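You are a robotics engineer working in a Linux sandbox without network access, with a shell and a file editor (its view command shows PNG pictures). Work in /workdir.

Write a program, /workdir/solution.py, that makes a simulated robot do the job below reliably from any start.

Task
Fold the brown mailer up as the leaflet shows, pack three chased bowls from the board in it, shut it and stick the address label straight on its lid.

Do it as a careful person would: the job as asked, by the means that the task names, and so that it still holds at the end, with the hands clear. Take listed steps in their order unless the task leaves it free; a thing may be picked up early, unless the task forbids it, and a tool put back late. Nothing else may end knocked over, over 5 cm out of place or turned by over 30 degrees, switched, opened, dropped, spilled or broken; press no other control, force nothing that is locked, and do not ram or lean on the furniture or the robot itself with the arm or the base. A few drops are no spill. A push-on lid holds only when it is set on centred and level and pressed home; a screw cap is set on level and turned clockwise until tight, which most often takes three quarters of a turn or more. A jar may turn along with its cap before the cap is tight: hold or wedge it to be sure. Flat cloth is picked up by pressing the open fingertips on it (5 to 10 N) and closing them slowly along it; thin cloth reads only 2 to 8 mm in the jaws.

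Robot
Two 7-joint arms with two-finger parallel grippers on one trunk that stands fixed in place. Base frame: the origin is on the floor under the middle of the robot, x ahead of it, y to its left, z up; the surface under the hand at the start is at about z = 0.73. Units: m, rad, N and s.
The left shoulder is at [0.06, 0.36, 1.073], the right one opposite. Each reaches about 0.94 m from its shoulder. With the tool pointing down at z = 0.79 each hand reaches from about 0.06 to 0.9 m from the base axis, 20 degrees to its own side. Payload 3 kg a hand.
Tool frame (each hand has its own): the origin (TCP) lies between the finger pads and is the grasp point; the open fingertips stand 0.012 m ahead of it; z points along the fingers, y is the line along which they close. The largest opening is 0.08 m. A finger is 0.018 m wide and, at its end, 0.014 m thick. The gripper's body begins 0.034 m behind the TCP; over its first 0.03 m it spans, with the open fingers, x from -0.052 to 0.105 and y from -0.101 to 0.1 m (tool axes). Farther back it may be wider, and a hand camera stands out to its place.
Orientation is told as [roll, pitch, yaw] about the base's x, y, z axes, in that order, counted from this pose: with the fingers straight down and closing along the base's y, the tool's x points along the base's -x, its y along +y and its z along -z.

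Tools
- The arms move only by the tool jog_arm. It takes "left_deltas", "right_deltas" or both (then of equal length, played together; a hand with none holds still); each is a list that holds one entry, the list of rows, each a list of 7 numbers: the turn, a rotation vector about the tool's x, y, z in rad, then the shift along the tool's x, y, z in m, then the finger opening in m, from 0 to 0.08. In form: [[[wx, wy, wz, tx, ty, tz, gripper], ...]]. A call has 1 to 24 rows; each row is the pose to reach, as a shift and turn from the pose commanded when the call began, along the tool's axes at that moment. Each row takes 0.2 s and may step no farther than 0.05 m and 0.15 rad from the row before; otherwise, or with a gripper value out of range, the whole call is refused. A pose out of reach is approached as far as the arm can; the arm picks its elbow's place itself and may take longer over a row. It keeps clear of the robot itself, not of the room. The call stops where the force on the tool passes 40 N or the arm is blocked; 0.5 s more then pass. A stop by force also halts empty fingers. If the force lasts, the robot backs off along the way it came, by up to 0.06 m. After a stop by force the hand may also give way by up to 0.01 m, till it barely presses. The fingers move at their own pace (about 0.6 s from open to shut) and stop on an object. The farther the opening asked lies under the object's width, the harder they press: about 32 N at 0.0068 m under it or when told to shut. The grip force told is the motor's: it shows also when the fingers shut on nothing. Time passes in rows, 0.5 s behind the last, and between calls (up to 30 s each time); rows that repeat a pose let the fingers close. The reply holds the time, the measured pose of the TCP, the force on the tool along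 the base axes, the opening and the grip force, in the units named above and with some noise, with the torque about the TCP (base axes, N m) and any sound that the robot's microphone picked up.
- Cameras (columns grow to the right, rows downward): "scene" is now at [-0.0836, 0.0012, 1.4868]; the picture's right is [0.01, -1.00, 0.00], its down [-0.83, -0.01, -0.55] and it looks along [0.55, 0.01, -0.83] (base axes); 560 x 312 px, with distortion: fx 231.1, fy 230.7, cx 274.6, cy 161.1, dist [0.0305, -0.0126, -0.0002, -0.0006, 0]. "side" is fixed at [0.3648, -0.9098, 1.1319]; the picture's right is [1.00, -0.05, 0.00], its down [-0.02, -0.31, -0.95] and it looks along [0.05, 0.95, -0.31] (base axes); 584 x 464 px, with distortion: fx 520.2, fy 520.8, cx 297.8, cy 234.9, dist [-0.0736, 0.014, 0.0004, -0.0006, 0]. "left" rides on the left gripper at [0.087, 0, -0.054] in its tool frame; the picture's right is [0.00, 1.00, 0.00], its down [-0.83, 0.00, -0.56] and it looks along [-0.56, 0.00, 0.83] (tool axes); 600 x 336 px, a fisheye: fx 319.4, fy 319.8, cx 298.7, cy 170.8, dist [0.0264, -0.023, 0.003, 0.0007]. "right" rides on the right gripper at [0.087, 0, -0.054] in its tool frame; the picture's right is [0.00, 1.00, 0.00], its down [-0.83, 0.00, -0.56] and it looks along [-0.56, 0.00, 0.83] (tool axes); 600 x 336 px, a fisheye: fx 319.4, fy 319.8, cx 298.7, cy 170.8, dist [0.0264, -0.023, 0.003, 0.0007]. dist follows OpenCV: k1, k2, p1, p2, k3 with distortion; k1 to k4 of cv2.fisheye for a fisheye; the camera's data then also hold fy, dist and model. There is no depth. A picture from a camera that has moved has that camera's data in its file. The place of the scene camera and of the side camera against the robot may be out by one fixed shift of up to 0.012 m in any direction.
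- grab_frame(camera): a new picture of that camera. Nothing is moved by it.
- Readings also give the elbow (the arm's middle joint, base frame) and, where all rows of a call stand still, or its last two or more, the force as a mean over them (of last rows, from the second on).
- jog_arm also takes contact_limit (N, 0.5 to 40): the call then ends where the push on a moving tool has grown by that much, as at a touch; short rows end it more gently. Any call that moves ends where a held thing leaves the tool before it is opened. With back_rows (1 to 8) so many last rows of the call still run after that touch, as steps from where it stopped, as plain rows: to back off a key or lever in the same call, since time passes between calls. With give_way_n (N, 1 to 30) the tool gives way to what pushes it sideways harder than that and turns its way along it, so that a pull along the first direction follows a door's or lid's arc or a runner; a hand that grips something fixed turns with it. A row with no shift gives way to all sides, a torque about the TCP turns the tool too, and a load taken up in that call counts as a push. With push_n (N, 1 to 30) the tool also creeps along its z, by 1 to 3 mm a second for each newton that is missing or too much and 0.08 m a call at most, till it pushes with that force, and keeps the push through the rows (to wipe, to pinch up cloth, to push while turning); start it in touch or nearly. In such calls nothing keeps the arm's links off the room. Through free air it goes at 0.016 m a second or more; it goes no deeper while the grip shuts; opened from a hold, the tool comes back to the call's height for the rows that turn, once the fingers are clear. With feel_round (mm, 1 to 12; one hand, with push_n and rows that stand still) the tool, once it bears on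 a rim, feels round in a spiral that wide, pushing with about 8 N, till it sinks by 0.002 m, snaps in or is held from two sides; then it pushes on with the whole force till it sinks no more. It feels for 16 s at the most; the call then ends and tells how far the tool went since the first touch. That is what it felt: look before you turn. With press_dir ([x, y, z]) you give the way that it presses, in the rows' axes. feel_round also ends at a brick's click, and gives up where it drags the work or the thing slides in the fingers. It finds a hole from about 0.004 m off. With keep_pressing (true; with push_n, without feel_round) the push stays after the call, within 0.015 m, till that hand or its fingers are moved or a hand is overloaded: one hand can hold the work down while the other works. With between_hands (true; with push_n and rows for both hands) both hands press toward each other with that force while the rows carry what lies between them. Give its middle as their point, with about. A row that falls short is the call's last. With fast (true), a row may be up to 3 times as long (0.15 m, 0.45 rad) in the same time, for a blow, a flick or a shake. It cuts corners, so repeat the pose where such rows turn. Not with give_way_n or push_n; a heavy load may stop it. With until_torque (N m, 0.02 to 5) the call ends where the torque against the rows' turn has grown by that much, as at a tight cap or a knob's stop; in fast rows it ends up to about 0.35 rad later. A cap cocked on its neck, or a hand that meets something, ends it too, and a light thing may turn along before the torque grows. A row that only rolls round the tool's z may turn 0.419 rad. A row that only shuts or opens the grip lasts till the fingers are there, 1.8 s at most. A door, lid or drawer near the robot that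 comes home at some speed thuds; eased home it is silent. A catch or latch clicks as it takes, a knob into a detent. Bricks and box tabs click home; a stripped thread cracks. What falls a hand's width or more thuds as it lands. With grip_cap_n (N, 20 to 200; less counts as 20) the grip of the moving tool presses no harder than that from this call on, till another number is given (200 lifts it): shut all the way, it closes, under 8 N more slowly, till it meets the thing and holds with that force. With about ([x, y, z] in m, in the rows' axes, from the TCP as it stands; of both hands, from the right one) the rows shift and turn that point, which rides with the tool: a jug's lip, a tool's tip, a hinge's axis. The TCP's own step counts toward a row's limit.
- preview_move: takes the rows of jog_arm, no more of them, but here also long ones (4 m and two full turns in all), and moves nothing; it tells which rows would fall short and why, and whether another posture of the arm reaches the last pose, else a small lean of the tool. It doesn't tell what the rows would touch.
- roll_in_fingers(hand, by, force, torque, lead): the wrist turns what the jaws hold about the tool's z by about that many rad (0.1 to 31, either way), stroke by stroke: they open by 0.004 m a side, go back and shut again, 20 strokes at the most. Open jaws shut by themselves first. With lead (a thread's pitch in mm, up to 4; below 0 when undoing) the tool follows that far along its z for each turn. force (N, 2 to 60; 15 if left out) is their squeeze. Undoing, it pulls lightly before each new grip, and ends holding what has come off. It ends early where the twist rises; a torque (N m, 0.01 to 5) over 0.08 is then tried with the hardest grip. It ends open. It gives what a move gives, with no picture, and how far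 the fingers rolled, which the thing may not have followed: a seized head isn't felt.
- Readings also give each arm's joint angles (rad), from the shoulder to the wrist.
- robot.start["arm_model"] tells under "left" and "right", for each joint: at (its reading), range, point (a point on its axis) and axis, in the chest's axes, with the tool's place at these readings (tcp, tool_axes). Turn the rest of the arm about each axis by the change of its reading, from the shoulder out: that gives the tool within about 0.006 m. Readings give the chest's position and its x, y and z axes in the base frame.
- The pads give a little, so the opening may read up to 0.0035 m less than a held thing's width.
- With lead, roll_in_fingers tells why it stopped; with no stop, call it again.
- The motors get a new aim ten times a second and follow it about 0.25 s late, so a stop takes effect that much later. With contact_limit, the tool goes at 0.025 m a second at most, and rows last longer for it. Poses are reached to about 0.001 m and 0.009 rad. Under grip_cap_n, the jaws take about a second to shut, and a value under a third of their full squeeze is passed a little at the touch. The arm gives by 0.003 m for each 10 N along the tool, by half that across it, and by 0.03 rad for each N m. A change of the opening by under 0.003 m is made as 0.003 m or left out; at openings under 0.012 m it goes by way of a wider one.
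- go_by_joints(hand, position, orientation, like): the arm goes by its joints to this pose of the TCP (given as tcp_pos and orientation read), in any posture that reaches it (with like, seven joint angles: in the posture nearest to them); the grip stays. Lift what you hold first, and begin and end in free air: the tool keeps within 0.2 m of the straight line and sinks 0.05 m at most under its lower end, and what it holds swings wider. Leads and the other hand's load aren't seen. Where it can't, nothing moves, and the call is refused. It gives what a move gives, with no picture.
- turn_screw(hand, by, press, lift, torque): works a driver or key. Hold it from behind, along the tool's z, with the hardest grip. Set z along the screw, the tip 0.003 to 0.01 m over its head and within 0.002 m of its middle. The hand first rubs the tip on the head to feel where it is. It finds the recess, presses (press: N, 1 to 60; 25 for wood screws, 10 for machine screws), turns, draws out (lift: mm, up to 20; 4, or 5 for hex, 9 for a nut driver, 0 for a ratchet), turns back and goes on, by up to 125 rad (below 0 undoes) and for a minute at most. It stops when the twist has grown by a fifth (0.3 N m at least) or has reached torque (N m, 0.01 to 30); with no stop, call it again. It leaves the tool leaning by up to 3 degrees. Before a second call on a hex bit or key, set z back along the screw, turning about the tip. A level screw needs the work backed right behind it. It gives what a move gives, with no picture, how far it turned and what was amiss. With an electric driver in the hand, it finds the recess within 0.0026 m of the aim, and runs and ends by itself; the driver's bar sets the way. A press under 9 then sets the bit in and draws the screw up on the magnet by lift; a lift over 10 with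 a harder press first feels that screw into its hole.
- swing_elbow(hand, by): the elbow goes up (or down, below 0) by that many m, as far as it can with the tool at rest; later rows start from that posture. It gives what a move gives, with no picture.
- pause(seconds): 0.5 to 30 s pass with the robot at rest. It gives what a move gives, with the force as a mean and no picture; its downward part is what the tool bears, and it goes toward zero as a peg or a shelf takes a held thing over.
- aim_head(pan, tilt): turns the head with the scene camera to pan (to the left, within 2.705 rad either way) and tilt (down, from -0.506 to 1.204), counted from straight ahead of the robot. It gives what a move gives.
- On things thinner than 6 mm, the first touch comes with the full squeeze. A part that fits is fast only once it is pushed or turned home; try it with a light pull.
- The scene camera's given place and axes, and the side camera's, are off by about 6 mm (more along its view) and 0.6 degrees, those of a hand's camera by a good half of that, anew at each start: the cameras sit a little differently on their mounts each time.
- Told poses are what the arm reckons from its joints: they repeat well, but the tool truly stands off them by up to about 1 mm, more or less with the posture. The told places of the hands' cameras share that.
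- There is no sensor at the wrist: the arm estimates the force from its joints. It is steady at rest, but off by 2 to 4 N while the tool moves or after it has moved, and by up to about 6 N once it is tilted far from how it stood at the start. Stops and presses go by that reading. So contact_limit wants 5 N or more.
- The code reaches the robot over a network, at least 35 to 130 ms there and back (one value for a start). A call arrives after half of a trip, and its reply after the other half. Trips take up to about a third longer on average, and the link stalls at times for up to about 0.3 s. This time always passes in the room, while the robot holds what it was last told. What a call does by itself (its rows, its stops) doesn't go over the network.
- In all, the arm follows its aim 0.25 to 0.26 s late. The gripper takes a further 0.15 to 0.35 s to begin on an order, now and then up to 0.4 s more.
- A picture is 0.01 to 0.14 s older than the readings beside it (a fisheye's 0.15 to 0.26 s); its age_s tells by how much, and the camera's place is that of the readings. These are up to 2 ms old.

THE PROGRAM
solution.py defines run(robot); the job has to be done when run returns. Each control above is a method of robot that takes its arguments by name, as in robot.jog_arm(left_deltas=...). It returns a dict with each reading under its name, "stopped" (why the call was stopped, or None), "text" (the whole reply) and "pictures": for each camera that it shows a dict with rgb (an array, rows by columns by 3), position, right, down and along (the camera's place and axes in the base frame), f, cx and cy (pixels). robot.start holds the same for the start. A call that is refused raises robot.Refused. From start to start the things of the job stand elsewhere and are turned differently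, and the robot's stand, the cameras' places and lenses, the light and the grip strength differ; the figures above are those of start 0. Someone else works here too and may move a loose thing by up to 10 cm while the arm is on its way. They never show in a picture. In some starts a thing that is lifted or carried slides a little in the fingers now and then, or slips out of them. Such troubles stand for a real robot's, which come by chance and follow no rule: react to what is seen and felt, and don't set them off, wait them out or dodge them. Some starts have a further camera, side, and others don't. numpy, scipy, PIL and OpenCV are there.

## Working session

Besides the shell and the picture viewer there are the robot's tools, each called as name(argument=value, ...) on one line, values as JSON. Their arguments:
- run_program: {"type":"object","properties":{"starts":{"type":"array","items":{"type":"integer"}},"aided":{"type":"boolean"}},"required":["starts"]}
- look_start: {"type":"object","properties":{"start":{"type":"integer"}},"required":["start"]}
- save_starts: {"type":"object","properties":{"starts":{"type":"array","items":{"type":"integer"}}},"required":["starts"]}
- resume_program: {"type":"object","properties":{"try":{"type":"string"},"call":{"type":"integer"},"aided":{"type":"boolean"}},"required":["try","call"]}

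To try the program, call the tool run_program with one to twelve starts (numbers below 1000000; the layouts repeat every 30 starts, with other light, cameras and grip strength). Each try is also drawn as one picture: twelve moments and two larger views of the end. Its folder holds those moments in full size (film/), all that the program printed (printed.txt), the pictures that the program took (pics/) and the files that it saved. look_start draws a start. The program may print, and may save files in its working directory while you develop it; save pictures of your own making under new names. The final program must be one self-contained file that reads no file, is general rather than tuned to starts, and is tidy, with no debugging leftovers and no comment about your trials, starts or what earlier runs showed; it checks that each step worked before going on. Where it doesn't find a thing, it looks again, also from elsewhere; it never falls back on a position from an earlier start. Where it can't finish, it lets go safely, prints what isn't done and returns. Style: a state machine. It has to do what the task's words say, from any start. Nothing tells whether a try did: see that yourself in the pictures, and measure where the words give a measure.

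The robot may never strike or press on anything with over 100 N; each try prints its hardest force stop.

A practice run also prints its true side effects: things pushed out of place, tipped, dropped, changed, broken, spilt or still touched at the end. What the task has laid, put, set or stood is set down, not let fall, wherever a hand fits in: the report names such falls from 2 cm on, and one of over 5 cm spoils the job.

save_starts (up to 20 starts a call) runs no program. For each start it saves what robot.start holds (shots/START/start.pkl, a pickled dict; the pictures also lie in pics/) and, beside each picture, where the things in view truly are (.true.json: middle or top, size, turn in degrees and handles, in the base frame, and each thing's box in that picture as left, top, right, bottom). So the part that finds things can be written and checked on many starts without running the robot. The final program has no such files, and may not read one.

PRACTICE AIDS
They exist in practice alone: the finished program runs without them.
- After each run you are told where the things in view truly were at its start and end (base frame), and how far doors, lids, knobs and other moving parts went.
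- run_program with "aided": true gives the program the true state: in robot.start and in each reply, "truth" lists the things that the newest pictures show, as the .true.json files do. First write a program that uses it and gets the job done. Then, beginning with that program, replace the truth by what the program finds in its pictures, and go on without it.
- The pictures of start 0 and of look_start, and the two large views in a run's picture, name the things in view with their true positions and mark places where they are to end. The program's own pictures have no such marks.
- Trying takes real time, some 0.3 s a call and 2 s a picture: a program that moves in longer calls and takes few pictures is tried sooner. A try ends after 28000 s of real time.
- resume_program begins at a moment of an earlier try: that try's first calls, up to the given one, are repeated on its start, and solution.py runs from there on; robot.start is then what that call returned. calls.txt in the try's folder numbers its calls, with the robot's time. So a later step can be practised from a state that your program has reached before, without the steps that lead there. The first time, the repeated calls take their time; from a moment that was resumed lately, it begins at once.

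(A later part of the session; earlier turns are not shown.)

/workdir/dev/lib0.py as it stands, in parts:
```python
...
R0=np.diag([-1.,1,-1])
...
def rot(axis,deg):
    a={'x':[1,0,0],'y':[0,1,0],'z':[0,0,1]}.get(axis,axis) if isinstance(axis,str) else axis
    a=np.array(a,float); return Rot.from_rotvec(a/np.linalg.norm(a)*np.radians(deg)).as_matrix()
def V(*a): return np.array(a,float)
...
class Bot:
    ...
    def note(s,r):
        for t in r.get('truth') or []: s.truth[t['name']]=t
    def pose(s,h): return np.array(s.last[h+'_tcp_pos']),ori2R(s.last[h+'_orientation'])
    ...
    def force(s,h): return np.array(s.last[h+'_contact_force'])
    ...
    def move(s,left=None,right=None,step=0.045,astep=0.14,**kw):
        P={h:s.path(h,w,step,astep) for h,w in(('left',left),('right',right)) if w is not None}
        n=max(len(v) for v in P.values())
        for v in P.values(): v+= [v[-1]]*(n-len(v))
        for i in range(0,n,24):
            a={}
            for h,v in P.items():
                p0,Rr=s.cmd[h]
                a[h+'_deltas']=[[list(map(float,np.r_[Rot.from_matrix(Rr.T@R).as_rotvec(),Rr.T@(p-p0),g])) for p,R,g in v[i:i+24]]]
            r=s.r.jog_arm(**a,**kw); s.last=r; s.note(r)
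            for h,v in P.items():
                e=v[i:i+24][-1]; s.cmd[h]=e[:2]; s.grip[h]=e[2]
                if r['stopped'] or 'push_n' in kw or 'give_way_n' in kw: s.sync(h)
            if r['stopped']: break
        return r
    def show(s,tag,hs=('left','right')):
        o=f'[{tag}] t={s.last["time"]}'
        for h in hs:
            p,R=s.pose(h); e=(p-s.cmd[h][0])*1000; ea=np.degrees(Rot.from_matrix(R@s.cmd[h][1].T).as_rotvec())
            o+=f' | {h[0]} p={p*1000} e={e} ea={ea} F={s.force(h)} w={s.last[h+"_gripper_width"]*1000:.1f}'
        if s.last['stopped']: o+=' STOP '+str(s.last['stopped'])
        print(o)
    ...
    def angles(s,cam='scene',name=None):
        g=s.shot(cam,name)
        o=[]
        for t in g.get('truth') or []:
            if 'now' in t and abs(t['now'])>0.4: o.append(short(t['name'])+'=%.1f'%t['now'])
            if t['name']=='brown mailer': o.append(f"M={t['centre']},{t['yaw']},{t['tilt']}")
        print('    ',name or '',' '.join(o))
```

run_program(starts=[19], aided=true)

```text
start 19: the program ran to its end; ended at 123 s after 59 calls; force stops 0; side effects: parcel is still touched; picture: runs/008_start19/film.png
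truly, at the start (base frame, m): brown mailer middle [0.546, 0.001, 0.731], turned -90.0 degrees; chased bowl middle [0.619, 0.35, 0.751], turned -71.0 degrees; brown mailer inside top [0.55, 0.001, 0.733], turned -90.0 degrees; chased bowl middle [0.529, 0.318, 0.751], turned -71.0 degrees; chased bowl middle [0.709, 0.381, 0.751], turned -71.0 degrees; address label middle [0.528, -0.323, 0.805], turned -92.0 degrees; brown mailer right front ear middle [0.462, -0.125, 0.731], turned to -0.0 degrees (shut 90.0, open 0.0); brown mailer front wall middle [0.461, 0.001, 0.731], turned to 0.0 degrees (shut 90.0, open 0.0); brown mailer right outer wall middle [0.546, -0.129, 0.731], turned to -0.0 degrees (shut 90.0, open 0.0); brown mailer right wall top middle [0.546, -0.159, 0.731], turned to 0.0 degrees (shut 90.0, open 0.0); brown mailer right inner wall middle [0.546, -0.188, 0.731], turned to 0.0 degrees (shut 90.0, open 0.0); brown mailer right back ear middle [0.631, -0.125, 0.731], turned to 0.0 degrees (shut 90.0, open 0.0); brown mailer back wall middle [0.632, 0.001, 0.731], turned to -0.0 degrees (shut 90.0, open 0.0); brown mailer left front ear middle [0.462, 0.127, 0.731], turned to -0.0 degrees (shut 90.0, open 0.0); brown mailer left outer wall middle [0.546, 0.131, 0.731], turned to -0.0 degrees (shut 90.0, open 0.0); board middle [0.619, 0.35, 0.735], turned -71.0 degrees
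truly, at the end (base frame, m): brown mailer middle [0.555, -0.001, 0.731], turned -90.0 degrees; chased bowl middle [0.619, 0.35, 0.751], turned -71.0 degrees; brown mailer inside top [0.559, -0.001, 0.733], turned -90.0 degrees; chased bowl middle [0.529, 0.318, 0.751], turned -71.0 degrees; chased bowl middle [0.709, 0.381, 0.751], turned -71.0 degrees; address label middle [0.528, -0.323, 0.805], turned -92.0 degrees; brown mailer right outer wall middle [0.555, -0.131, 0.732], turned to 0.1 degrees (shut 90.0, open 0.0); brown mailer front wall middle [0.47, 0.0, 0.732], turned to 0.2 degrees (shut 90.0, open 0.0); brown mailer left front ear middle [0.472, 0.126, 0.732], turned to 0.0 degrees (shut 90.0, open 0.0); brown mailer right front ear middle [0.47, -0.126, 0.732], turned to 0.2 degrees (shut 90.0, open 0.0); brown mailer right wall top middle [0.554, -0.161, 0.732], turned to -0.0 degrees (shut 90.0, open 0.0); brown mailer back wall middle [0.641, -0.001, 0.732], turned to 0.0 degrees (shut 90.0, open 0.0); brown mailer right back ear middle [0.639, -0.127, 0.732], turned to 0.0 degrees (shut 90.0, open 0.0); brown mailer right inner wall middle [0.554, -0.19, 0.732], turned to -0.0 degrees (shut 90.0, open 0.0); brown mailer left outer wall middle [0.556, 0.129, 0.732], turned to 0.0 degrees (shut 90.0, open 0.0); brown mailer left wall top middle [0.556, 0.159, 0.732], turned to -0.0 degrees (shut 90.0, open 0.0)
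truly, parts that move: brown mailer right front ear turns from 90 (shut) to 0 (open) degrees: -0 at the start, -0 to 0.2 on the way, 0.2 at the end; brown mailer front wall turns from 90 (shut) to 0 (open) degrees: 0 at the start, 0 to 0.2 on the way, 0.2 at the end; brown mailer right outer wall turns from 90 (shut) to 0 (open) degrees: -0 at the start, -0 to 0.1 on the way, 0.1 at the end; brown mailer right wall top turns from 90 (shut) to 0 (open) degrees: 0 at the start, 0 to 0 on the way, -0 at the end; brown mailer right inner wall turns from 90 (shut) to 0 (open) degrees: 0 at the start, 0 to 0 on the way, -0 at the end; brown mailer right back ear turns from 90 (shut) to 0 (open) degrees: 0 at the start, 0 to 0 on the way, 0 at the end; brown mailer back wall turns from 90 (shut) to 0 (open) degrees: -0 at the start, -0 to -0 on the way, 0 at the end; brown mailer left front ear turns from 90 (shut) to 0 (open) degrees: -0 at the start, -0 to -0 on the way, 0 at the end
] ea=[-0.1 -0.4  0.1] F=[0.9 0.8 3.9] w=66.0
0.2
      M=[0.546, 0.001, 0.732],-90.0,0
[w] t=10.2 | l p=[467.   41.1 743.2] e=[0.8 0.1 2.1] ea=[-0.2 -0.3  0.1] F=[0.3 1.2 3.6] w=63.0
0.1
      M=[0.548, 0.0, 0.732],-90.0,0
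[k] t=11.3 | l p=[467.6  40.7 745.2] e=[ 0.8 -0.3  1.8] ea=[-0.  -0.5 -0.1] F=[-0.4  0.9  2. ] w=62.9
     a3 M=[0.548, 0.0, 0.732],-90.0,0
[k] t=12.6 | l p=[468.9  40.4 749.2] e=[ 0.8 -0.6  1.9] ea=[-0.3 -0.6 -0.1] F=[ 0.1 -0.3  1.4] w=63.0
     a8 M=[0.548, 0.0, 0.732],-90.0,0
[k] t=14.2 | l p=[471.3  40.2 754.4] e=[ 0.7 -0.8  1.9] ea=[-0.1 -0.5  0.1] F=[-3.   0.4  4.4] w=62.5
     a15 M=[0.548, 0.0, 0.731],-90.0,0
[k] t=15.7 | l p=[474.5  40.5 759.3] e=[ 0.9 -0.5  1.9] ea=[ 0.2 -0.4 -0.2] F=[-2.6  0.9  4.6] w=62.6
     a22 M=[0.548, 0.0, 0.731],-90.0,0
[k] t=17.4 | l p=[478.4  40.6 764.7] e=[ 0.7 -0.4  2.2] ea=[-0.1 -0.4 -0.1] F=[-3.  -1.9  4.4] w=62.5
     a30 M=[0.548, 0.0, 0.731],-90.0,0
     rel M=[0.554, -0.001, 0.731],-90.0,0
     rel M=[0.554, -0.001, 0.732],-90.0,0
      M=[0.554, -0.001, 0.732],-90.0,0
[g] t=33.7 | l p=[395.7  51.2 820.4] e=[-0.3  0.2  0.4] ea=[ 0.  -0.2  0.1] F=[-0.7  1.3 -0.8] w=0.0 | r p=[545.9 -59.3 747.2] e=[0. 0. 0.] ea=[0. 0. 0.] F=[-4.  -1.3 14.4] w=0.0
[push60] t=36.3 | l p=[446.6  51.7 745.3] e=[-0.2  0.7  0.3] ea=[-0.1 -0.1  0.2] F=[-1.1 -0.6  0.3] w=0.0
     p60 M=[0.555, -0.001, 0.731],-90.0,0
     r60 M=[0.555, -0.001, 0.731],-90.0,0
[push90] t=40.1 | l p=[471.5  52.  777.5] e=[-0.   1.   0.5] ea=[-0.1 -0.1  0.2] F=[-1.5 -0.1  0.2] w=0.0
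     p90 M=[0.555, -0.001, 0.731],-90.0,0
     r90 M=[0.555, -0.001, 0.731],-90.0,0
      M=[0.555, -0.001, 0.731],-90.0,0
[push110] t=64.4 | l p=[484.3  51.2 777.3] e=[0.2 0.2 0.3] ea=[-0.1 -0.1  0.1] F=[-1.6  0.2  0.1] w=0.0
     p110 M=[0.555, -0.001, 0.731],-90.0,0
     r110 M=[0.555, -0.001, 0.731],-90.0,0
[push130] t=68.4 | l p=[483.5  51.4 772. ] e=[-12.7   0.4   0. ] ea=[-0.1 -0.1  0.2] F=[-1.5  0.2 -0.1] w=0.0
     p130 M=[0.555, -0.001, 0.731],-90.0,0
     r130 M=[0.555, -0.001, 0.731],-90.0,0
      M=[0.555, -0.001, 0.731],-90.0,0
[push150] t=94.3 | l p=[492.8  50.7 762.7] e=[-11.8  -0.3   0.7] ea=[-0.1 -0.1  0.1] F=[0.2 0.7 0.4] w=0.0
     p150 M=[0.555, -0.001, 0.731],-90.0,0
     r150 M=[0.555, -0.001, 0.731],-90.0,0
[push170] t=99.8 | l p=[497.1  51.4 750.1] e=[-12.6   0.4   0.1] ea=[-0.1 -0.1  0.1] F=[-1.   0.2  0.3] w=0.0
     p170 M=[0.555, -0.001, 0.731],-90.0,0
     r170 M=[0.555, -0.001, 0.731],-90.0,0
      M=[0.555, -0.001, 0.731],-90.0,0
```

```bash
cd /workdir/runs/008_start19; head -9 printed.txt | cut -c1-200; python3 -c "
import cv2,numpy as np
def L(n): return cv2.resize(cv2.rotate(cv2.imread(n+'.png'),cv2.ROTATE_180),None,fx=1.4,fy=1.4,interpolation=cv2.INTER_CUBIC)
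cv2.imwrite('/workdir/v/a.png',np.vstack([np.hstack([L('a3'),L('a15')]),np.hstack([L('../006_start19/l0'),L('../006_start19/s8')])]))
"
```

```text
[e] t=5.0 | l p=[466.7  41.1 748.2] e=[0.5 0.1 0.1] ea=[-0.2 -0.1  0.1] F=[-0.9  0.5 -0.9] w=72.0
[h] t=6.4 | l p=[466.8  41.3 743.2] e=[0.6 0.3 2.1] ea=[-0.1 -0.2  0.1] F=[-1.4  1.6  4. ] w=71.9
[w] t=7.6 | l p=[467.3  41.3 743.2] e=[1.1 0.3 2.1] ea=[-0.1 -0.3  0.1] F=[-0.3  0.9  4.2] w=68.9
0.7
      M=[0.546, 0.001, 0.731],-90.0,0
[w] t=8.9 | l p=[467.3  41.1 743.2] e=[1.1 0.1 2.1] ea=[-0.1 -0.4  0.1] F=[0.9 0.8 3.9] w=66.0
0.2
      M=[0.546, 0.001, 0.732],-90.0,0
[w] t=10.2 | l p=[467.   41.1 743.2] e=[0.8 0.1 2.1] ea=[-0.2 -0.3  0.1] F=[0.3 1.2 3.6] w=63.0
```

View /workdir/v/a.png

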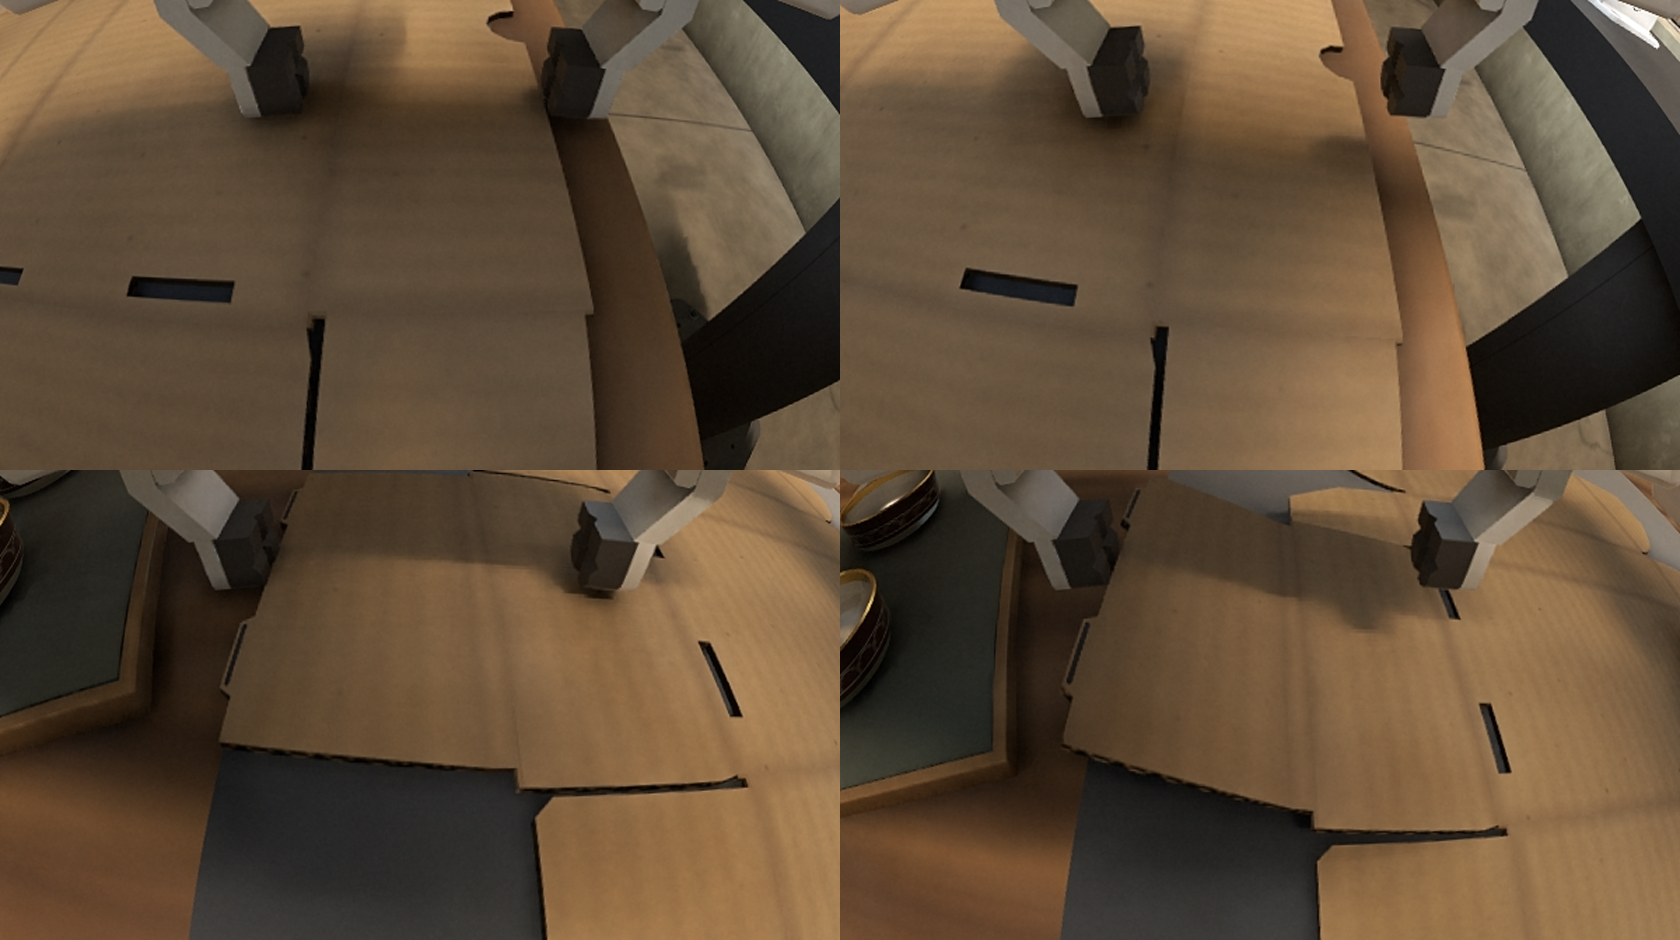

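```bash
cd /workdir/dev; python3 - <<'EOF'
s=open('lib0.py').read()
s=s.replace("r=s.r.jog_arm(**a,**kw); s.last=r; s.note(r)","r=s.r.jog_arm(**a,**kw); s.last=r; s.note(r); s.extra(r)")
s=s.replace("    def show(s","""    def extra(s,r):
        for l in r['text'].split('\\n'):
            if not l.startswith(('time','left_','right_','chest','head','left joints allow','right joints allow','stopped in row')): print('   !!',l[:300])
    def show(s""")
s=s.replace("' STOP '+str(s.last['stopped'])","' STOP '+str(s.last['stopped'])[:70]")
open('lib0.py','w').write(s)
EOF
cat > e6.py <<'EOF'
def run(robot):
    b=Bot(robot)
    M=V(0.546,0.001,0.73)
    Rr=rot('x',35)@rot('z',90)@R0
    R=rot('y',-4)@rot('z',-90)@R0     # tool y = +x base
    Y=0.08
    r=b.move(left=[(V(0.47,Y,0.9),R,0.08)],right=[(V(0.546,-0.08,0.9),Rr,0.0)])
    b.move(right=[(M+V(0.03,-0.05,0.022),Rr)]); 
    r=b.move(right=[(None,None)]*6,push_n=28,press_dir=list(Rr.T@V(0,0,-1)),keep_pressing=True); b.show('g')
    tip=V(0,-0.04,0.012)
    def at(q): return (q-R@tip,R)
    q=M+V(-0.1115-0.006,Y,0)
    b.move(left=[at(q+V(0,0,0.05)),at(q+V(0,0,0.005))]); b.show('e',['left'])
    r=b.move(left=[at(q+V(0,0,-0.005))],step=0.001,contact_limit=8); b.show('h',['left'])
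    q[2]=(b.pose('left')[0]+R@tip)[2]+0.0005; print(q*1000); dz=q[2]-0.73
    for k in range(8):
        q[0]=0.546-0.1115-0.002+0.001*k
        b.move(left=[at(q),(None,None)],step=0.002); 
        if b.force('left')[0]<-5: break
    b.show('j',['left'])
    H=M+V(-0.059,Y,dz); L=H[0]-q[0]; print(L)
    def arc(a): return at(H+V(-L*np.cos(np.radians(a)),0,L*np.sin(np.radians(a))))
    for a in [3,8,15,25,35]:
        b.move(left=[arc(a)],step=0.002); b.show('k',['left']);b.angles('left',f'a{a}')
    b.move(left=[(b.cmd['left'][0]+V(-0.02,0,0),R)]); b.angles('left','rel')
    robot.pause(seconds=5); b.angles('left')
    if b.truth['brown mailer front wall']['now']<5: return
    # closed fingers push from outside
    b.move(left=[(M+V(-0.15,Y,0.09),R),(None,None,0.0),(None,None),(None,None)])
    R=rot('z',-90)@R0; tip=V(0,0.014,0.012)
    b.move(left=[at(M+V(-0.125,Y,0.08)),at(M+V(-0.125,Y,0.003))])
    for a,h in [(60,0.003),(90,0.035),(110,0.035),(130,0.03),(150,0.02),(170,0.008)]:
        x=-0.059-h/np.tan(np.radians(a))-0.0015/np.sin(np.radians(a))
        if a==60: x=-0.059-0.0525*np.cos(np.radians(a))
        if a<140: b.move(left=[at(M+V(-0.115,Y,h)),at(M+V(x,Y,h))],step=0.01)
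        else: b.move(left=[at(M+V(-0.115,Y,0.035)),at(M+V(-0.03,Y,0.035)),at(M+V(x,Y,h))],step=0.01)
        b.show(f'push{a}',['left']); b.angles('left',f'p{a}')
        b.move(left=[at(M+V(-0.06,Y,0.04))]*(a>140)+[at(M+V(-0.115,Y,h))],step=0.02); b.angles('left',f'r{a}')
        if a in(90,130,170): robot.pause(seconds=20); b.angles('left')
EOF
./mk lib0.py e6.py
```

```text
(no output)
```

run_program(starts=[19], aided=true)

```text
start 19: the program ran to its end; ended at 31 s after 27 calls; force stops 1, the hardest at 40 N; side effects: parcel is still touched; picture: runs/009_start19/film.png
truly, at the start (base frame, m): brown mailer middle [0.546, 0.001, 0.731], turned -90.0 degrees; chased bowl middle [0.619, 0.35, 0.751], turned -71.0 degrees; brown mailer inside top [0.55, 0.001, 0.733], turned -90.0 degrees; chased bowl middle [0.529, 0.318, 0.751], turned -71.0 degrees; chased bowl middle [0.709, 0.381, 0.751], turned -71.0 degrees; address label middle [0.528, -0.323, 0.805], turned -92.0 degrees; brown mailer right front ear middle [0.462, -0.125, 0.731], turned to -0.0 degrees (shut 90.0, open 0.0); brown mailer front wall middle [0.461, 0.001, 0.731], turned to 0.0 degrees (shut 90.0, open 0.0); brown mailer right outer wall middle [0.546, -0.129, 0.731], turned to -0.0 degrees (shut 90.0, open 0.0); brown mailer right wall top middle [0.546, -0.159, 0.731], turned to 0.0 degrees (shut 90.0, open 0.0); brown mailer right inner wall middle [0.546, -0.188, 0.731], turned to 0.0 degrees (shut 90.0, open 0.0); brown mailer right back ear middle [0.631, -0.125, 0.731], turned to 0.0 degrees (shut 90.0, open 0.0); brown mailer back wall middle [0.632, 0.001, 0.731], turned to -0.0 degrees (shut 90.0, open 0.0); brown mailer left front ear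 middle [0.462, 0.127, 0.731], turned to -0.0 degrees (shut 90.0, open 0.0); brown mailer left outer wall middle [0.546, 0.131, 0.731], turned to -0.0 degrees (shut 90.0, open 0.0); board middle [0.619, 0.35, 0.735], turned -71.0 degrees
truly, at the end (base frame, m): brown mailer middle [0.551, 0.001, 0.732], turned -90.0 degrees; chased bowl middle [0.619, 0.35, 0.751], turned -71.0 degrees; brown mailer inside top [0.555, 0.001, 0.733], turned -90.0 degrees; chased bowl middle [0.529, 0.318, 0.751], turned -71.0 degrees; chased bowl middle [0.709, 0.381, 0.751], turned -71.0 degrees; address label middle [0.528, -0.323, 0.805], turned -92.0 degrees; brown mailer left front ear middle [0.468, 0.127, 0.732], turned to 0.0 degrees (shut 90.0, open 0.0); brown mailer back wall middle [0.637, 0.0, 0.732], turned to -0.0 degrees (shut 90.0, open 0.0); brown mailer right outer wall middle [0.55, -0.129, 0.732], turned to 0.0 degrees (shut 90.0, open 0.0); brown mailer front wall middle [0.466, 0.001, 0.732], turned to 0.0 degrees (shut 90.0, open 0.0); brown mailer right back ear middle [0.634, -0.126, 0.732], turned to 0.0 degrees (shut 90.0, open 0.0); brown mailer left outer wall middle [0.552, 0.131, 0.732], turned to 0.0 degrees (shut 90.0, open 0.0); brown mailer right wall top middle [0.55, -0.159, 0.732], turned to -0.0 degrees (shut 90.0, open 0.0); brown mailer left wall top middle [0.552, 0.161, 0.732], turned to 0.0 degrees (shut 90.0, open 0.0); brown mailer right front ear middle [0.466, -0.124, 0.732], turned to 0.0 degrees (shut 90.0, open 0.0); brown mailer right inner wall middle [0.55, -0.188, 0.732], turned to -0.0 degrees (shut 90.0, open 0.0)
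truly, parts that move: brown mailer right front ear turns from 90 (shut) to 0 (open) degrees: -0 at the start, -0 to -0 on the way, 0 at the end; brown mailer front wall turns from 90 (shut) to 0 (open) degrees: 0 at the start, 0 to 0.1 on the way, 0 at the end; brown mailer right outer wall turns from 90 (shut) to 0 (open) degrees: -0 at the start, -0 to -0 on the way, 0 at the end; brown mailer right wall top turns from 90 (shut) to 0 (open) degrees: 0 at the start, 0 to 0 on the way, -0 at the end; brown mailer right inner wall turns from 90 (shut) to 0 (open) degrees: 0 at the start, 0 to 0 on the way, -0 at the end; brown mailer right back ear turns from 90 (shut) to 0 (open) degrees: 0 at the start, 0 to 0 on the way, 0 at the end; brown mailer back wall turns from 90 (shut) to 0 (open) degrees: -0 at the start, -0 to -0 on the way, -0 at the end; brown mailer left front ear turns from 90 (shut) to 0 (open) degrees: -0 at the start, -0 to -0 on the way, 0 at the end
   !! stops so far: 1, the hardest at 40 N
[g] t=5.7 | l p=[469.9  80.  900.2] e=[-0.1 -0.   0.2] ea=[ 0.1 -0.3  0.2] F=[-1.4 -0.5 -0.2] w=80.0 | r p=[574.9 -49.6 747.9] e=[0. 0. 0.] ea=[0. 0. 0.] F=[2.4 0.2 0.2] w=9.9 STOP stopped in row 3 (right hand): the force on the tool passed its limit 
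   !! stops so far: 1, the hardest at 40 N
[e] t=7.1 | l p=[467.9  80.9 749.9] e=[ 0.3 -0.1  0.1] ea=[ 0.1 -0.3  0.2] F=[-1.1  1.3  0.7] w=80.0
   !! stops so far: 1, the hardest at 40 N
[h] t=9.3 | l p=[467.8  81.1 745.4] e=[0. 0. 0.] ea=[0. 0. 0.] F=[-1.3  0.4  1.5] w=80.0 STOP stopped in row 8 (left hand): the force on the tool changed by as much
[428.5  81.  731.1]
   !! stops so far: 1, the hardest at 40 N
   !! stops so far: 1, the hardest at 40 N
   !! stops so far: 1, the hardest at 40 N
   !! stops so far: 1, the hardest at 40 N
   !! stops so far: 1, the hardest at 40 N
   !! stops so far: 1, the hardest at 40 N
   !! stops so far: 1, the hardest at 40 N
   !! stops so far: 1, the hardest at 40 N
[j] t=17.6 | l p=[478.9  81.7 745.9] e=[0.3 0.7 0. ] ea=[ 0.1 -0.4  0.1] F=[-2.1  1.  -0.3] w=80.0
0.04749999999999999
   !! stops so far: 1, the hardest at 40 N
[k] t=18.6 | l p=[478.7  81.8 748.1] e=[ 0.1  0.8 -0.3] ea=[ 0.1 -0.4  0.1] F=[-2.   0.9 -1.1] w=80.0
     a3 M=[0.551, 0.001, 0.731],-90.0,0
   !! stops so far: 1, the hardest at 40 N
[k] t=19.9 | l p=[480.   81.  752.5] e=[ 1. -0. -0.] ea=[ 0.1 -0.4  0.1] F=[-1.7  0.6 -1.2] w=80.0
     a8 M=[0.551, 0.001, 0.731],-90.0,0
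   !! stops so far: 1, the hardest at 40 N
[k] t=21.1 | l p=[480.6  80.9 758.2] e=[ 0.4 -0.1  0. ] ea=[ 0.  -0.4  0.1] F=[-1.5  0.5 -0.4] w=80.0
     a15 M=[0.551, 0.001, 0.731],-90.0,0
   !! stops so far: 1, the hardest at 40 N
[k] t=22.9 | l p=[483.4  81.  766.1] e=[ 0.4 -0.   0.1] ea=[ 0.1 -0.4  0.1] F=[-1.   0.2 -1.2] w=80.0
     a25 M=[0.551, 0.001, 0.731],-90.0,0
   !! stops so far: 1, the hardest at 40 N
[k] t=24.6 | l p=[487.4  81.1 773.6] e=[0.2 0.1 0.5] ea=[ 0.1 -0.4  0.1] F=[-0.9  0.3 -1.1] w=80.0
     a35 M=[0.551, 0.001, 0.732],-90.0,0
   !! stops so far: 1, the hardest at 40 N
     rel M=[0.551, 0.001, 0.731],-90.0,0
      M=[0.551, 0.001, 0.732],-90.0,0
```

```bash
cd /workdir/dev; cat >> lib0.py <<'EOF'
def O(cam,laz=0,lean=0):
    R=rot('z',cam)@np.diag([1.,-1,-1])
    if lean: R=rot([-np.sin(np.radians(laz)),np.cos(np.radians(laz)),0],lean)@R
    return R
class MB(Bot):
    """poses in the mailer frame, mm"""
    def frame(s,x=None,y=None,yaw=None):
        if x is None:
            t=s.truth['brown mailer']; x,y,yaw=t['centre'][0],t['centre'][1],t['yaw']
        s.o=V(x,y,0.73); s.A=rot('z',yaw)
    def W(s,q,R,tip=(0,0,12),g=None):
        return (s.o+s.A@(V(*q)-R@V(*tip))/1000,s.A@R,None if g is None else g/1000)
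    def at(s,h,tip=(0,0,12)):
        p,R=s.pose(h); return s.A.T@((p-s.o)*1000+R@V(*tip))
    def sh(s,tag,*hs):
        o=f'[{tag}]'
        for h in hs:
            p,R=s.pose(h); e=s.A.T@(p-s.cmd[h][0])*1000
            o+=f' {h[0]} tip={s.at(h)} e={e} F={s.A.T@s.force(h)} w={s.last[h+"_gripper_width"]*1000:.1f}'
        if s.last['stopped']: o+=' STOP '+str(s.last['stopped'])[14:60]
        print(o)
EOF
sed -i "s/'stopped in row'))/'stopped in row','stops so far'))/" lib0.py
cat > e6.py <<'EOF'
def run(robot):
    b=MB(robot); b.frame(); W=b.W
    Rr=O(45,45,30)
    R=O(180,-90,4); X=-30
    tip=(0,-40,12)
    assert (R@V(*tip))[1]<0
    r=b.move(left=[W((X,-117,150),R,tip,80)],right=[W((20,40,150),Rr,g=0)])
    b.move(right=[W((20,40,12),Rr)]); b.move(right=[W((20,40,1),Rr)],step=0.003); b.sh('hold','right')
    b.move(left=[W((X,-117,40),R,tip),W((X,-117,5),R,tip)]); b.sh('e','left')
    for k in range(8):
        y=-114+k
        b.move(left=[W((X,y,1.2),R,tip),(None,None)],step=0.002); 
        if b.force('left')[0]<-5: break
    b.sh('j','left')
    L=-59-y
    def arc(a): return W((X,-59-L*np.cos(np.radians(a)),1.2+L*np.sin(np.radians(a))),R,tip)
    for a in [3,8,15,25,35]:
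        b.move(left=[arc(a)],step=0.002); b.sh('k','left');b.angles('left',f'a{a}')
    b.move(left=[(b.cmd['left'][0]+V(-0.02,0,0),None)]); b.angles('left','rel')
    robot.pause(seconds=5); b.angles('left')
    if b.truth['brown mailer front wall']['now']<5: return
    R=O(180,-135,15);X=-60
    b.move(left=[W((X,-150,90),R),(None,None,0.0),(None,None),(None,None)])
    tip=(0,14,12)
    def at(y,z): return W((X,y,z),R,tip)
    b.move(left=[at(-125,80),at(-125,7)])
    for a,h in [(60,7),(90,35),(110,35),(130,30),(150,22),(170,10)]:
        x=-59-h/np.tan(np.radians(a))-1.5/np.sin(np.radians(a))
        if a==60: x=-59-52.5*np.cos(np.radians(a))
        if a<140: b.move(left=[at(-115,h),at(x,h)],step=0.01)
        else: b.move(left=[at(-115,35),at(-30,35),at(x,h)],step=0.01)
        b.sh(f'push{a}','left'); b.angles('left',f'p{a}')
        b.move(left=[at(-60,40)]*(a>140)+[at(-115,h)],step=0.02); b.angles('left',f'r{a}')
        if a in(90,130,170): robot.pause(seconds=20); b.angles('left')
EOF
./mk lib0.py e6.py
```

```text
(no output)
```

run_program(starts=[19], aided=true)

```text
start 19: the program ran to its end; ended at 30 s after 23 calls; force stops 0; side effects: parcel is still touched; picture: runs/010_start19/film.png
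truly, at the start (base frame, m): brown mailer middle [0.546, 0.001, 0.731], turned -90.0 degrees; chased bowl middle [0.619, 0.35, 0.751], turned -71.0 degrees; brown mailer inside top [0.55, 0.001, 0.733], turned -90.0 degrees; chased bowl middle [0.529, 0.318, 0.751], turned -71.0 degrees; chased bowl middle [0.709, 0.381, 0.751], turned -71.0 degrees; address label middle [0.528, -0.323, 0.805], turned -92.0 degrees; brown mailer right front ear middle [0.462, -0.125, 0.731], turned to -0.0 degrees (shut 90.0, open 0.0); brown mailer front wall middle [0.461, 0.001, 0.731], turned to 0.0 degrees (shut 90.0, open 0.0); brown mailer right outer wall middle [0.546, -0.129, 0.731], turned to -0.0 degrees (shut 90.0, open 0.0); brown mailer right wall top middle [0.546, -0.159, 0.731], turned to 0.0 degrees (shut 90.0, open 0.0); brown mailer right inner wall middle [0.546, -0.188, 0.731], turned to 0.0 degrees (shut 90.0, open 0.0); brown mailer right back ear middle [0.631, -0.125, 0.731], turned to 0.0 degrees (shut 90.0, open 0.0); brown mailer back wall middle [0.632, 0.001, 0.731], turned to -0.0 degrees (shut 90.0, open 0.0); brown mailer left front ear middle [0.462, 0.127, 0.731], turned to -0.0 degrees (shut 90.0, open 0.0); brown mailer left outer wall middle [0.546, 0.131, 0.731], turned to -0.0 degrees (shut 90.0, open 0.0); board middle [0.619, 0.35, 0.735], turned -71.0 degrees
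truly, at the end (base frame, m): brown mailer middle [0.548, 0.001, 0.731], turned -90.0 degrees; chased bowl middle [0.619, 0.35, 0.751], turned -71.0 degrees; brown mailer inside top [0.552, 0.001, 0.733], turned -90.0 degrees; chased bowl middle [0.529, 0.318, 0.751], turned -71.0 degrees; chased bowl middle [0.709, 0.381, 0.751], turned -71.0 degrees; address label middle [0.528, -0.323, 0.805], turned -92.0 degrees; brown mailer back wall middle [0.634, 0.001, 0.731], turned to 0.0 degrees (shut 90.0, open 0.0); brown mailer front wall middle [0.463, 0.002, 0.732], turned to -0.0 degrees (shut 90.0, open 0.0); brown mailer left front ear middle [0.465, 0.128, 0.732], turned to 0.0 degrees (shut 90.0, open 0.0); brown mailer right back ear middle [0.631, -0.125, 0.732], turned to 0.0 degrees (shut 90.0, open 0.0); brown mailer right outer wall middle [0.547, -0.129, 0.732], turned to 0.0 degrees (shut 90.0, open 0.0); brown mailer lid middle [0.717, 0.0, 0.731], turned to -0.0 degrees (shut 90.0, open 0.0); brown mailer left outer wall middle [0.549, 0.131, 0.732], turned to 0.0 degrees (shut 90.0, open 0.0); brown mailer right wall top middle [0.547, -0.159, 0.732], turned to -0.0 degrees (shut 90.0, open 0.0); brown mailer right lid wing middle [0.718, -0.111, 0.732], turned to 0.0 degrees (shut 90.0, open 0.0); brown mailer left back ear middle [0.633, 0.127, 0.732], turned to 0.0 degrees (shut 90.0, open 0.0)
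truly, parts that move: brown mailer right front ear turns from 90 (shut) to 0 (open) degrees: -0 at the start, -0 to -0 on the way, 0 at the end; brown mailer front wall turns from 90 (shut) to 0 (open) degrees: 0 at the start, 0 to 0 on the way, -0 at the end; brown mailer right outer wall turns from 90 (shut) to 0 (open) degrees: -0 at the start, -0 to -0 on the way, 0 at the end; brown mailer right wall top turns from 90 (shut) to 0 (open) degrees: 0 at the start, 0 to 0 on the way, -0 at the end; brown mailer right inner wall turns from 90 (shut) to 0 (open) degrees: 0 at the start, 0 to 0 on the way, 0 at the end; brown mailer right back ear turns from 90 (shut) to 0 (open) degrees: 0 at the start, 0 to 0 on the way, 0 at the end; brown mailer back wall turns from 90 (shut) to 0 (open) degrees: -0 at the start, -0 to -0 on the way, 0 at the end; brown mailer left front ear turns from 90 (shut) to 0 (open) degrees: -0 at the start, -0 to -0 on the way, 0 at the end
[hold] r tip=[20.3 40.4  7.1] e=[0.4 0.4 6.1] F=[ 4.  -2.5 13.5] w=0.0
[e] l tip=[-29.8 -77.6   7.3] e=[ 0.2 -0.5 -0.5] F=[-0.9 -0.3  0.2] w=80.0
[j] l tip=[-30.  -70.4   3.7] e=[-0.  -0.3 -0.3] F=[-0.8 -5.9 -0.6] w=80.0
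[k] l tip=[-30.  -70.3   6.7] e=[-0.  -0.2  0.1] F=[-0.1 -1.6 -1. ] w=80.0
     a3 M=[0.548, 0.001, 0.731],-90.0,0
[k] l tip=[-30.3 -69.2  10.9] e=[-0.3  0.4 -0.2] F=[ 0.3 -2.4 -2.1] w=80.0
     a8 M=[0.548, 0.001, 0.731],-90.0,0
[k] l tip=[-30.1 -67.9  17.1] e=[-0.1  0.5 -0.1] F=[-0.3 -2.2 -1.2] w=80.0
     a15 M=[0.548, 0.001, 0.731],-90.0,0
[k] l tip=[-30.3 -65.4  25.7] e=[-0.3 -0.   0.2] F=[-0.8 -2.4 -0.8] w=80.0
     a25 M=[0.548, 0.001, 0.731],-90.0,0
[k] l tip=[-30.  -60.5  33.2] e=[-0.   0.4 -0. ] F=[-0.4 -2.4 -1. ] w=80.0
     a35 M=[0.548, 0.001, 0.731],-90.0,0
     rel M=[0.548, 0.001, 0.731],-90.0,0
      M=[0.548, 0.001, 0.731],-90.0,0
```

```bash
cd /workdir/runs/010_start19; python3 -c "
import cv2,numpy as np,glob
def L(n): return cv2.resize(cv2.rotate(cv2.imread(n+'.png'),cv2.ROTATE_180),None,fx=1.4,fy=1.4,interpolation=cv2.INTER_CUBIC)
f=sorted(glob.glob('film/*'))
cv2.imwrite('/workdir/v/a.png',np.hstack([L('a3'),cv2.resize(cv2.imread(f[7]),(840,470))]))
"
```

```text
(no output)
```

View /workdir/v/a.png

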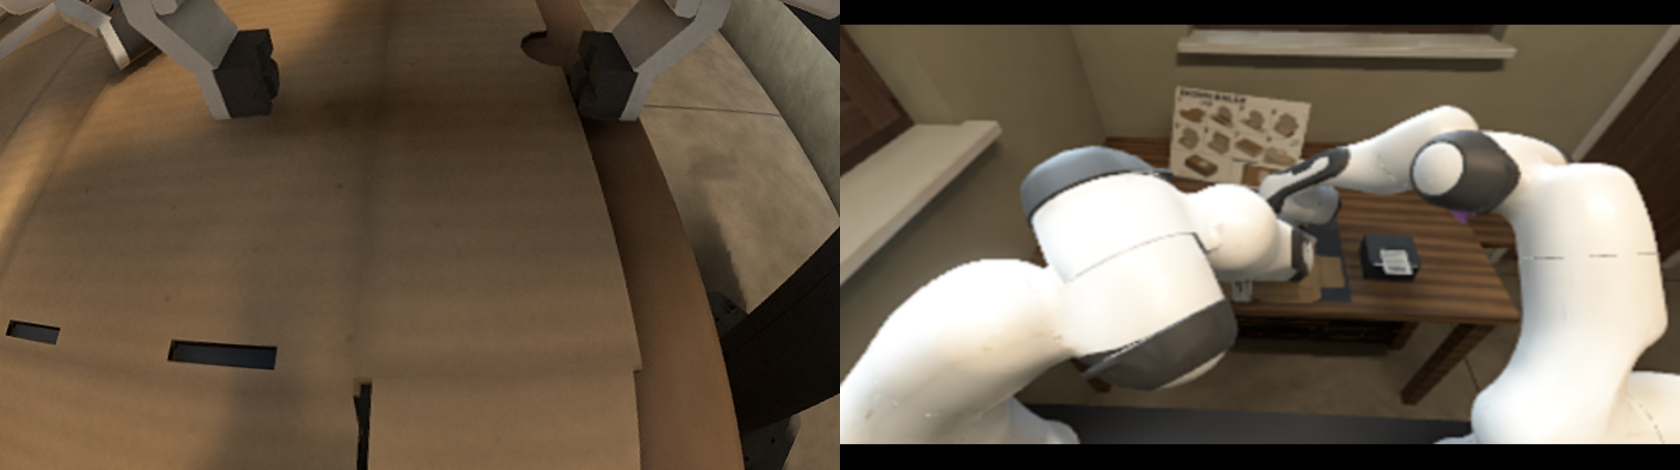

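```bash
cd /workdir/dev; python3 - <<'EOF'
s=open('e6.py').read()
i=s.index("    r=b.move(left=[W((X,-117,150)"); j=s.index("    L=-59-y")
s=s[:i]+'''    Rr=O(0)
    r=b.move(left=[W((X-100,-117,150),R,tip,80)],right=[W((0,40,150),Rr,g=0)])
    b.move(right=[W((0,40,8),Rr)]);
    for z in (8,-3):
        b.move(right=[W((0,40,z),Rr)],step=0.003); b.sh('hold','right')
        for y in (50,60,50,40):
            b.move(right=[W((0,y,z),Rr)],step=0.003); b.sh('drag','right')
            if z<0: b.angles('right')
    b.move(right=[W((0,40,20),Rr)]); b.angles('right'); b.frame()
    Rr=O(45,45,25)
    b.move(right=[W((10,40,12),Rr)]); b.move(right=[W((10,40,-4),Rr)],step=0.003); b.sh('hold','right');b.angles('right'); b.frame()
    b.move(left=[W((X,-117,40),R,tip),W((X,-117,5),R,tip)]); b.sh('e','left')
    for k in range(10):
        y=-113+k
        b.move(left=[W((X,y,0.7),R,tip),(None,None)],step=0.002); b.sh('j','left','right')
        if b.force('left')[0]<-10: break
    b.angles('left')
    y0=b.at('left',tip)[1]; pre=y-y0
'''+s[j:]
s=s.replace("L=-59-y","L=52.5").replace("W((X,-59-L*np.cos(np.radians(a)),1.2+L*np.sin(np.radians(a))),R,tip)","W((X,y+L-L*np.cos(np.radians(a)),0.7+L*np.sin(np.radians(a))),R,tip)")
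open('e6.py','w').write(s)
EOF
./mk lib0.py e6.py
```

```text
(no output)
```

run_program(starts=[19], aided=true)

```text
start 19: the program ran to its end; ended at 49 s after 47 calls; force stops 0; side effects: parcel is still touched; picture: runs/011_start19/film.png
truly, at the start (base frame, m): brown mailer middle [0.546, 0.001, 0.731], turned -90.0 degrees; chased bowl middle [0.619, 0.35, 0.751], turned -71.0 degrees; brown mailer inside top [0.55, 0.001, 0.733], turned -90.0 degrees; chased bowl middle [0.529, 0.318, 0.751], turned -71.0 degrees; chased bowl middle [0.709, 0.381, 0.751], turned -71.0 degrees; address label middle [0.528, -0.323, 0.805], turned -92.0 degrees; brown mailer right front ear middle [0.462, -0.125, 0.731], turned to -0.0 degrees (shut 90.0, open 0.0); brown mailer front wall middle [0.461, 0.001, 0.731], turned to 0.0 degrees (shut 90.0, open 0.0); brown mailer right outer wall middle [0.546, -0.129, 0.731], turned to -0.0 degrees (shut 90.0, open 0.0); brown mailer right wall top middle [0.546, -0.159, 0.731], turned to 0.0 degrees (shut 90.0, open 0.0); brown mailer right inner wall middle [0.546, -0.188, 0.731], turned to 0.0 degrees (shut 90.0, open 0.0); brown mailer right back ear middle [0.631, -0.125, 0.731], turned to 0.0 degrees (shut 90.0, open 0.0); brown mailer back wall middle [0.632, 0.001, 0.731], turned to -0.0 degrees (shut 90.0, open 0.0); brown mailer left front ear middle [0.462, 0.127, 0.731], turned to -0.0 degrees (shut 90.0, open 0.0); brown mailer left outer wall middle [0.546, 0.131, 0.731], turned to -0.0 degrees (shut 90.0, open 0.0); board middle [0.619, 0.35, 0.735], turned -71.0 degrees
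truly, at the end (base frame, m): brown mailer middle [0.554, 0.002, 0.731], turned -91.0 degrees; chased bowl middle [0.619, 0.35, 0.751], turned -71.0 degrees; brown mailer inside top [0.558, 0.002, 0.733], turned -91.0 degrees; chased bowl middle [0.529, 0.318, 0.751], turned -71.0 degrees; chased bowl middle [0.709, 0.381, 0.751], turned -71.0 degrees; address label middle [0.528, -0.323, 0.805], turned -92.0 degrees; brown mailer back wall middle [0.64, 0.002, 0.732], turned to 0.0 degrees (shut 90.0, open 0.0); brown mailer front wall middle [0.469, 0.003, 0.732], turned to 0.2 degrees (shut 90.0, open 0.0); brown mailer left front ear middle [0.471, 0.129, 0.732], turned to -0.0 degrees (shut 90.0, open 0.0); brown mailer right back ear middle [0.637, -0.124, 0.732], turned to 0.0 degrees (shut 90.0, open 0.0); brown mailer right outer wall middle [0.553, -0.128, 0.732], turned to 0.1 degrees (shut 90.0, open 0.0); brown mailer lid middle [0.724, 0.001, 0.732], turned to 0.1 degrees (shut 90.0, open 0.0); brown mailer left outer wall middle [0.555, 0.132, 0.732], turned to 0.2 degrees (shut 90.0, open 0.0); brown mailer left back ear middle [0.639, 0.127, 0.732], turned to 0.0 degrees (shut 90.0, open 0.0); brown mailer right wall top middle [0.553, -0.157, 0.732], turned to -0.0 degrees (shut 90.0, open 0.0); brown mailer left wall top middle [0.556, 0.162, 0.732], turned to -0.0 degrees (shut 90.0, open 0.0)
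truly, parts that move: brown mailer right front ear turns from 90 (shut) to 0 (open) degrees: -0 at the start, -0 to -0 on the way, -0 at the end; brown mailer front wall turns from 90 (shut) to 0 (open) degrees: 0 at the start, 0 to 5.4 on the way, 0.2 at the end; brown mailer right outer wall turns from 90 (shut) to 0 (open) degrees: -0 at the start, -0 to 0.1 on the way, 0.1 at the end; brown mailer right wall top turns from 90 (shut) to 0 (open) degrees: 0 at the start, 0 to 0 on the way, -0 at the end; brown mailer right inner wall turns from 90 (shut) to 0 (open) degrees: 0 at the start, 0 to 0 on the way, 0 at the end; brown mailer right back ear turns from 90 (shut) to 0 (open) degrees: 0 at the start, 0 to 0 on the way, 0 at the end; brown mailer back wall turns from 90 (shut) to 0 (open) degrees: -0 at the start, -0 to 0.1 on the way, 0 at the end; brown mailer left front ear turns from 90 (shut) to 0 (open) degrees: -0 at the start, -0 to -0 on the way, -0 at the end
0
      M=[0.558, 0.002, 0.731],-90.0,0
[drag] r tip=[-0.2 42.8  2.7] e=[-0.2  2.7  5.7] F=[ 2.8  4.  11.3] w=0.0
      M=[0.549, 0.002, 0.731],-90.0,0
      M=[0.549, 0.002, 0.732],-90.0,0
[hold] r tip=[10.5 40.2  6.2] e=[ 0.5  0.1 10.2] F=[ 5.8 -7.9 25.1] w=0.0
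      M=[0.549, 0.002, 0.731],-90.0,0
[e] l tip=[-29.9 -76.8   8.3] e=[0.1 0.3 0.5] F=[-0.4  0.   0.3] w=80.0
[j] l tip=[-30.1 -73.5   4.2] e=[-0.1 -0.4  0.7] F=[-0.  -0.6  0.2] w=80.0 r tip=[10.4 40.4  6.2] e=[ 0.4  0.3 10.2] F=[ 5.4 -7.5 24.9] w=0.0
[j] l tip=[-30.2 -72.5   3.8] e=[-0.2 -0.4  0.3] F=[-0.  -0.6  0.2] w=80.0 r tip=[10.4 40.4  6.2] e=[ 0.4  0.3 10.2] F=[ 5.5 -7.4 24.8] w=0.0
[j] l tip=[-30.2 -71.6   3.5] e=[-0.2 -0.5  0. ] F=[-0.1 -1.8  0.8] w=80.0 r tip=[10.4 40.6  6.2] e=[ 0.4  0.5 10.2] F=[ 5.6 -6.4 24.9] w=0.0
[j] l tip=[-30.2 -70.6   3.6] e=[-0.2 -0.5  0.1] F=[-0.6 -3.2 -0.4] w=80.0 r tip=[10.1 41.6  6.4] e=[ 0.1  1.6 10.4] F=[ 5.3 -4.6 23.2] w=0.0
[j] l tip=[-30.2 -70.5   3.6] e=[-0.2 -1.4  0.1] F=[-0.7 -3.1  0.2] w=80.0 r tip=[10.1 41.6  6.4] e=[ 0.1  1.6 10.4] F=[ 5.4 -4.9 23.4] w=0.0
[j] l tip=[-30.5 -69.8   3.6] e=[-0.5 -1.7  0.1] F=[-0.7 -4.5 -0.1] w=80.0 r tip=[10.  42.   6.4] e=[ 0.   1.9 10.4] F=[ 4.9 -4.2 23.3] w=0.0
[j] l tip=[-30.1 -69.1   3.4] e=[-0.1 -2.  -0.1] F=[-2.4 -6.5  0.7] w=80.0 r tip=[10.3 42.4  6.2] e=[ 0.3  2.3 10.2] F=[ 4.5 -2.7 22.3] w=0.0
[j] l tip=[-30.3 -68.7   3.4] e=[-0.3 -2.6 -0.1] F=[-1.1 -6.7  1. ] w=80.0 r tip=[10.3 42.7  6.2] e=[ 0.3  2.6 10.2] F=[ 4.2 -1.9 22. ] w=0.0
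[j] l tip=[-30.1 -67.8   3.1] e=[-0.1 -2.6 -0.4] F=[-1.2 -7.8  1.9] w=80.0 r tip=[10.4 43.3  6.3] e=[ 0.4  3.2 10.3] F=[ 3.9 -0.6 21.1] w=0.0
[j] l tip=[-30.2 -67.3   3.1] e=[-0.2 -3.1 -0.4] F=[-1.6 -8.6  1.9] w=80.0 r tip=[10.5 43.7  6.3] e=[ 0.5  3.6 10.3] F=[ 3.8  0.1 20.7] w=0.0
      M=[0.553, 0.002, 0.731],-90.0,0
[k] l tip=[-30.4 -66.7   5.2] e=[-0.4 -2.6 -1. ] F=[-2.3 -7.1 -0.7] w=80.0
     a3 M=[0.554, 0.002, 0.731],-90.0,0 FW=1.9
[k] l tip=[-30.5 -66.2   8.9] e=[-0.5 -2.6 -1.9] F=[-2.3 -6.3 -2.2] w=80.0
     a8 M=[0.554, 0.002, 0.732],-90.0,0 FW=5.4
[k] l tip=[-29.5 -61.7  17.5] e=[0.5 0.6 0.5] F=[-1.  -0.3 -0.3] w=80.0
     a15 M=[0.554, 0.002, 0.731],-91.0,0
[k] l tip=[-30.1 -58.9  25.3] e=[-0.1  0.3 -0.3] F=[-0.6 -0.9 -0.2] w=80.0
     a25 M=[0.554, 0.002, 0.731],-91.0,0
[k] l tip=[-30.1 -54.1  33.7] e=[-0.1  0.5  0.1] F=[-0.6 -1.5  0.7] w=80.0
     a35 M=[0.554, 0.002, 0.731],-91.0,0
     rel M=[0.554, 0.002, 0.731],-91.0,0
      M=[0.554, 0.002, 0.731],-91.0,0
```

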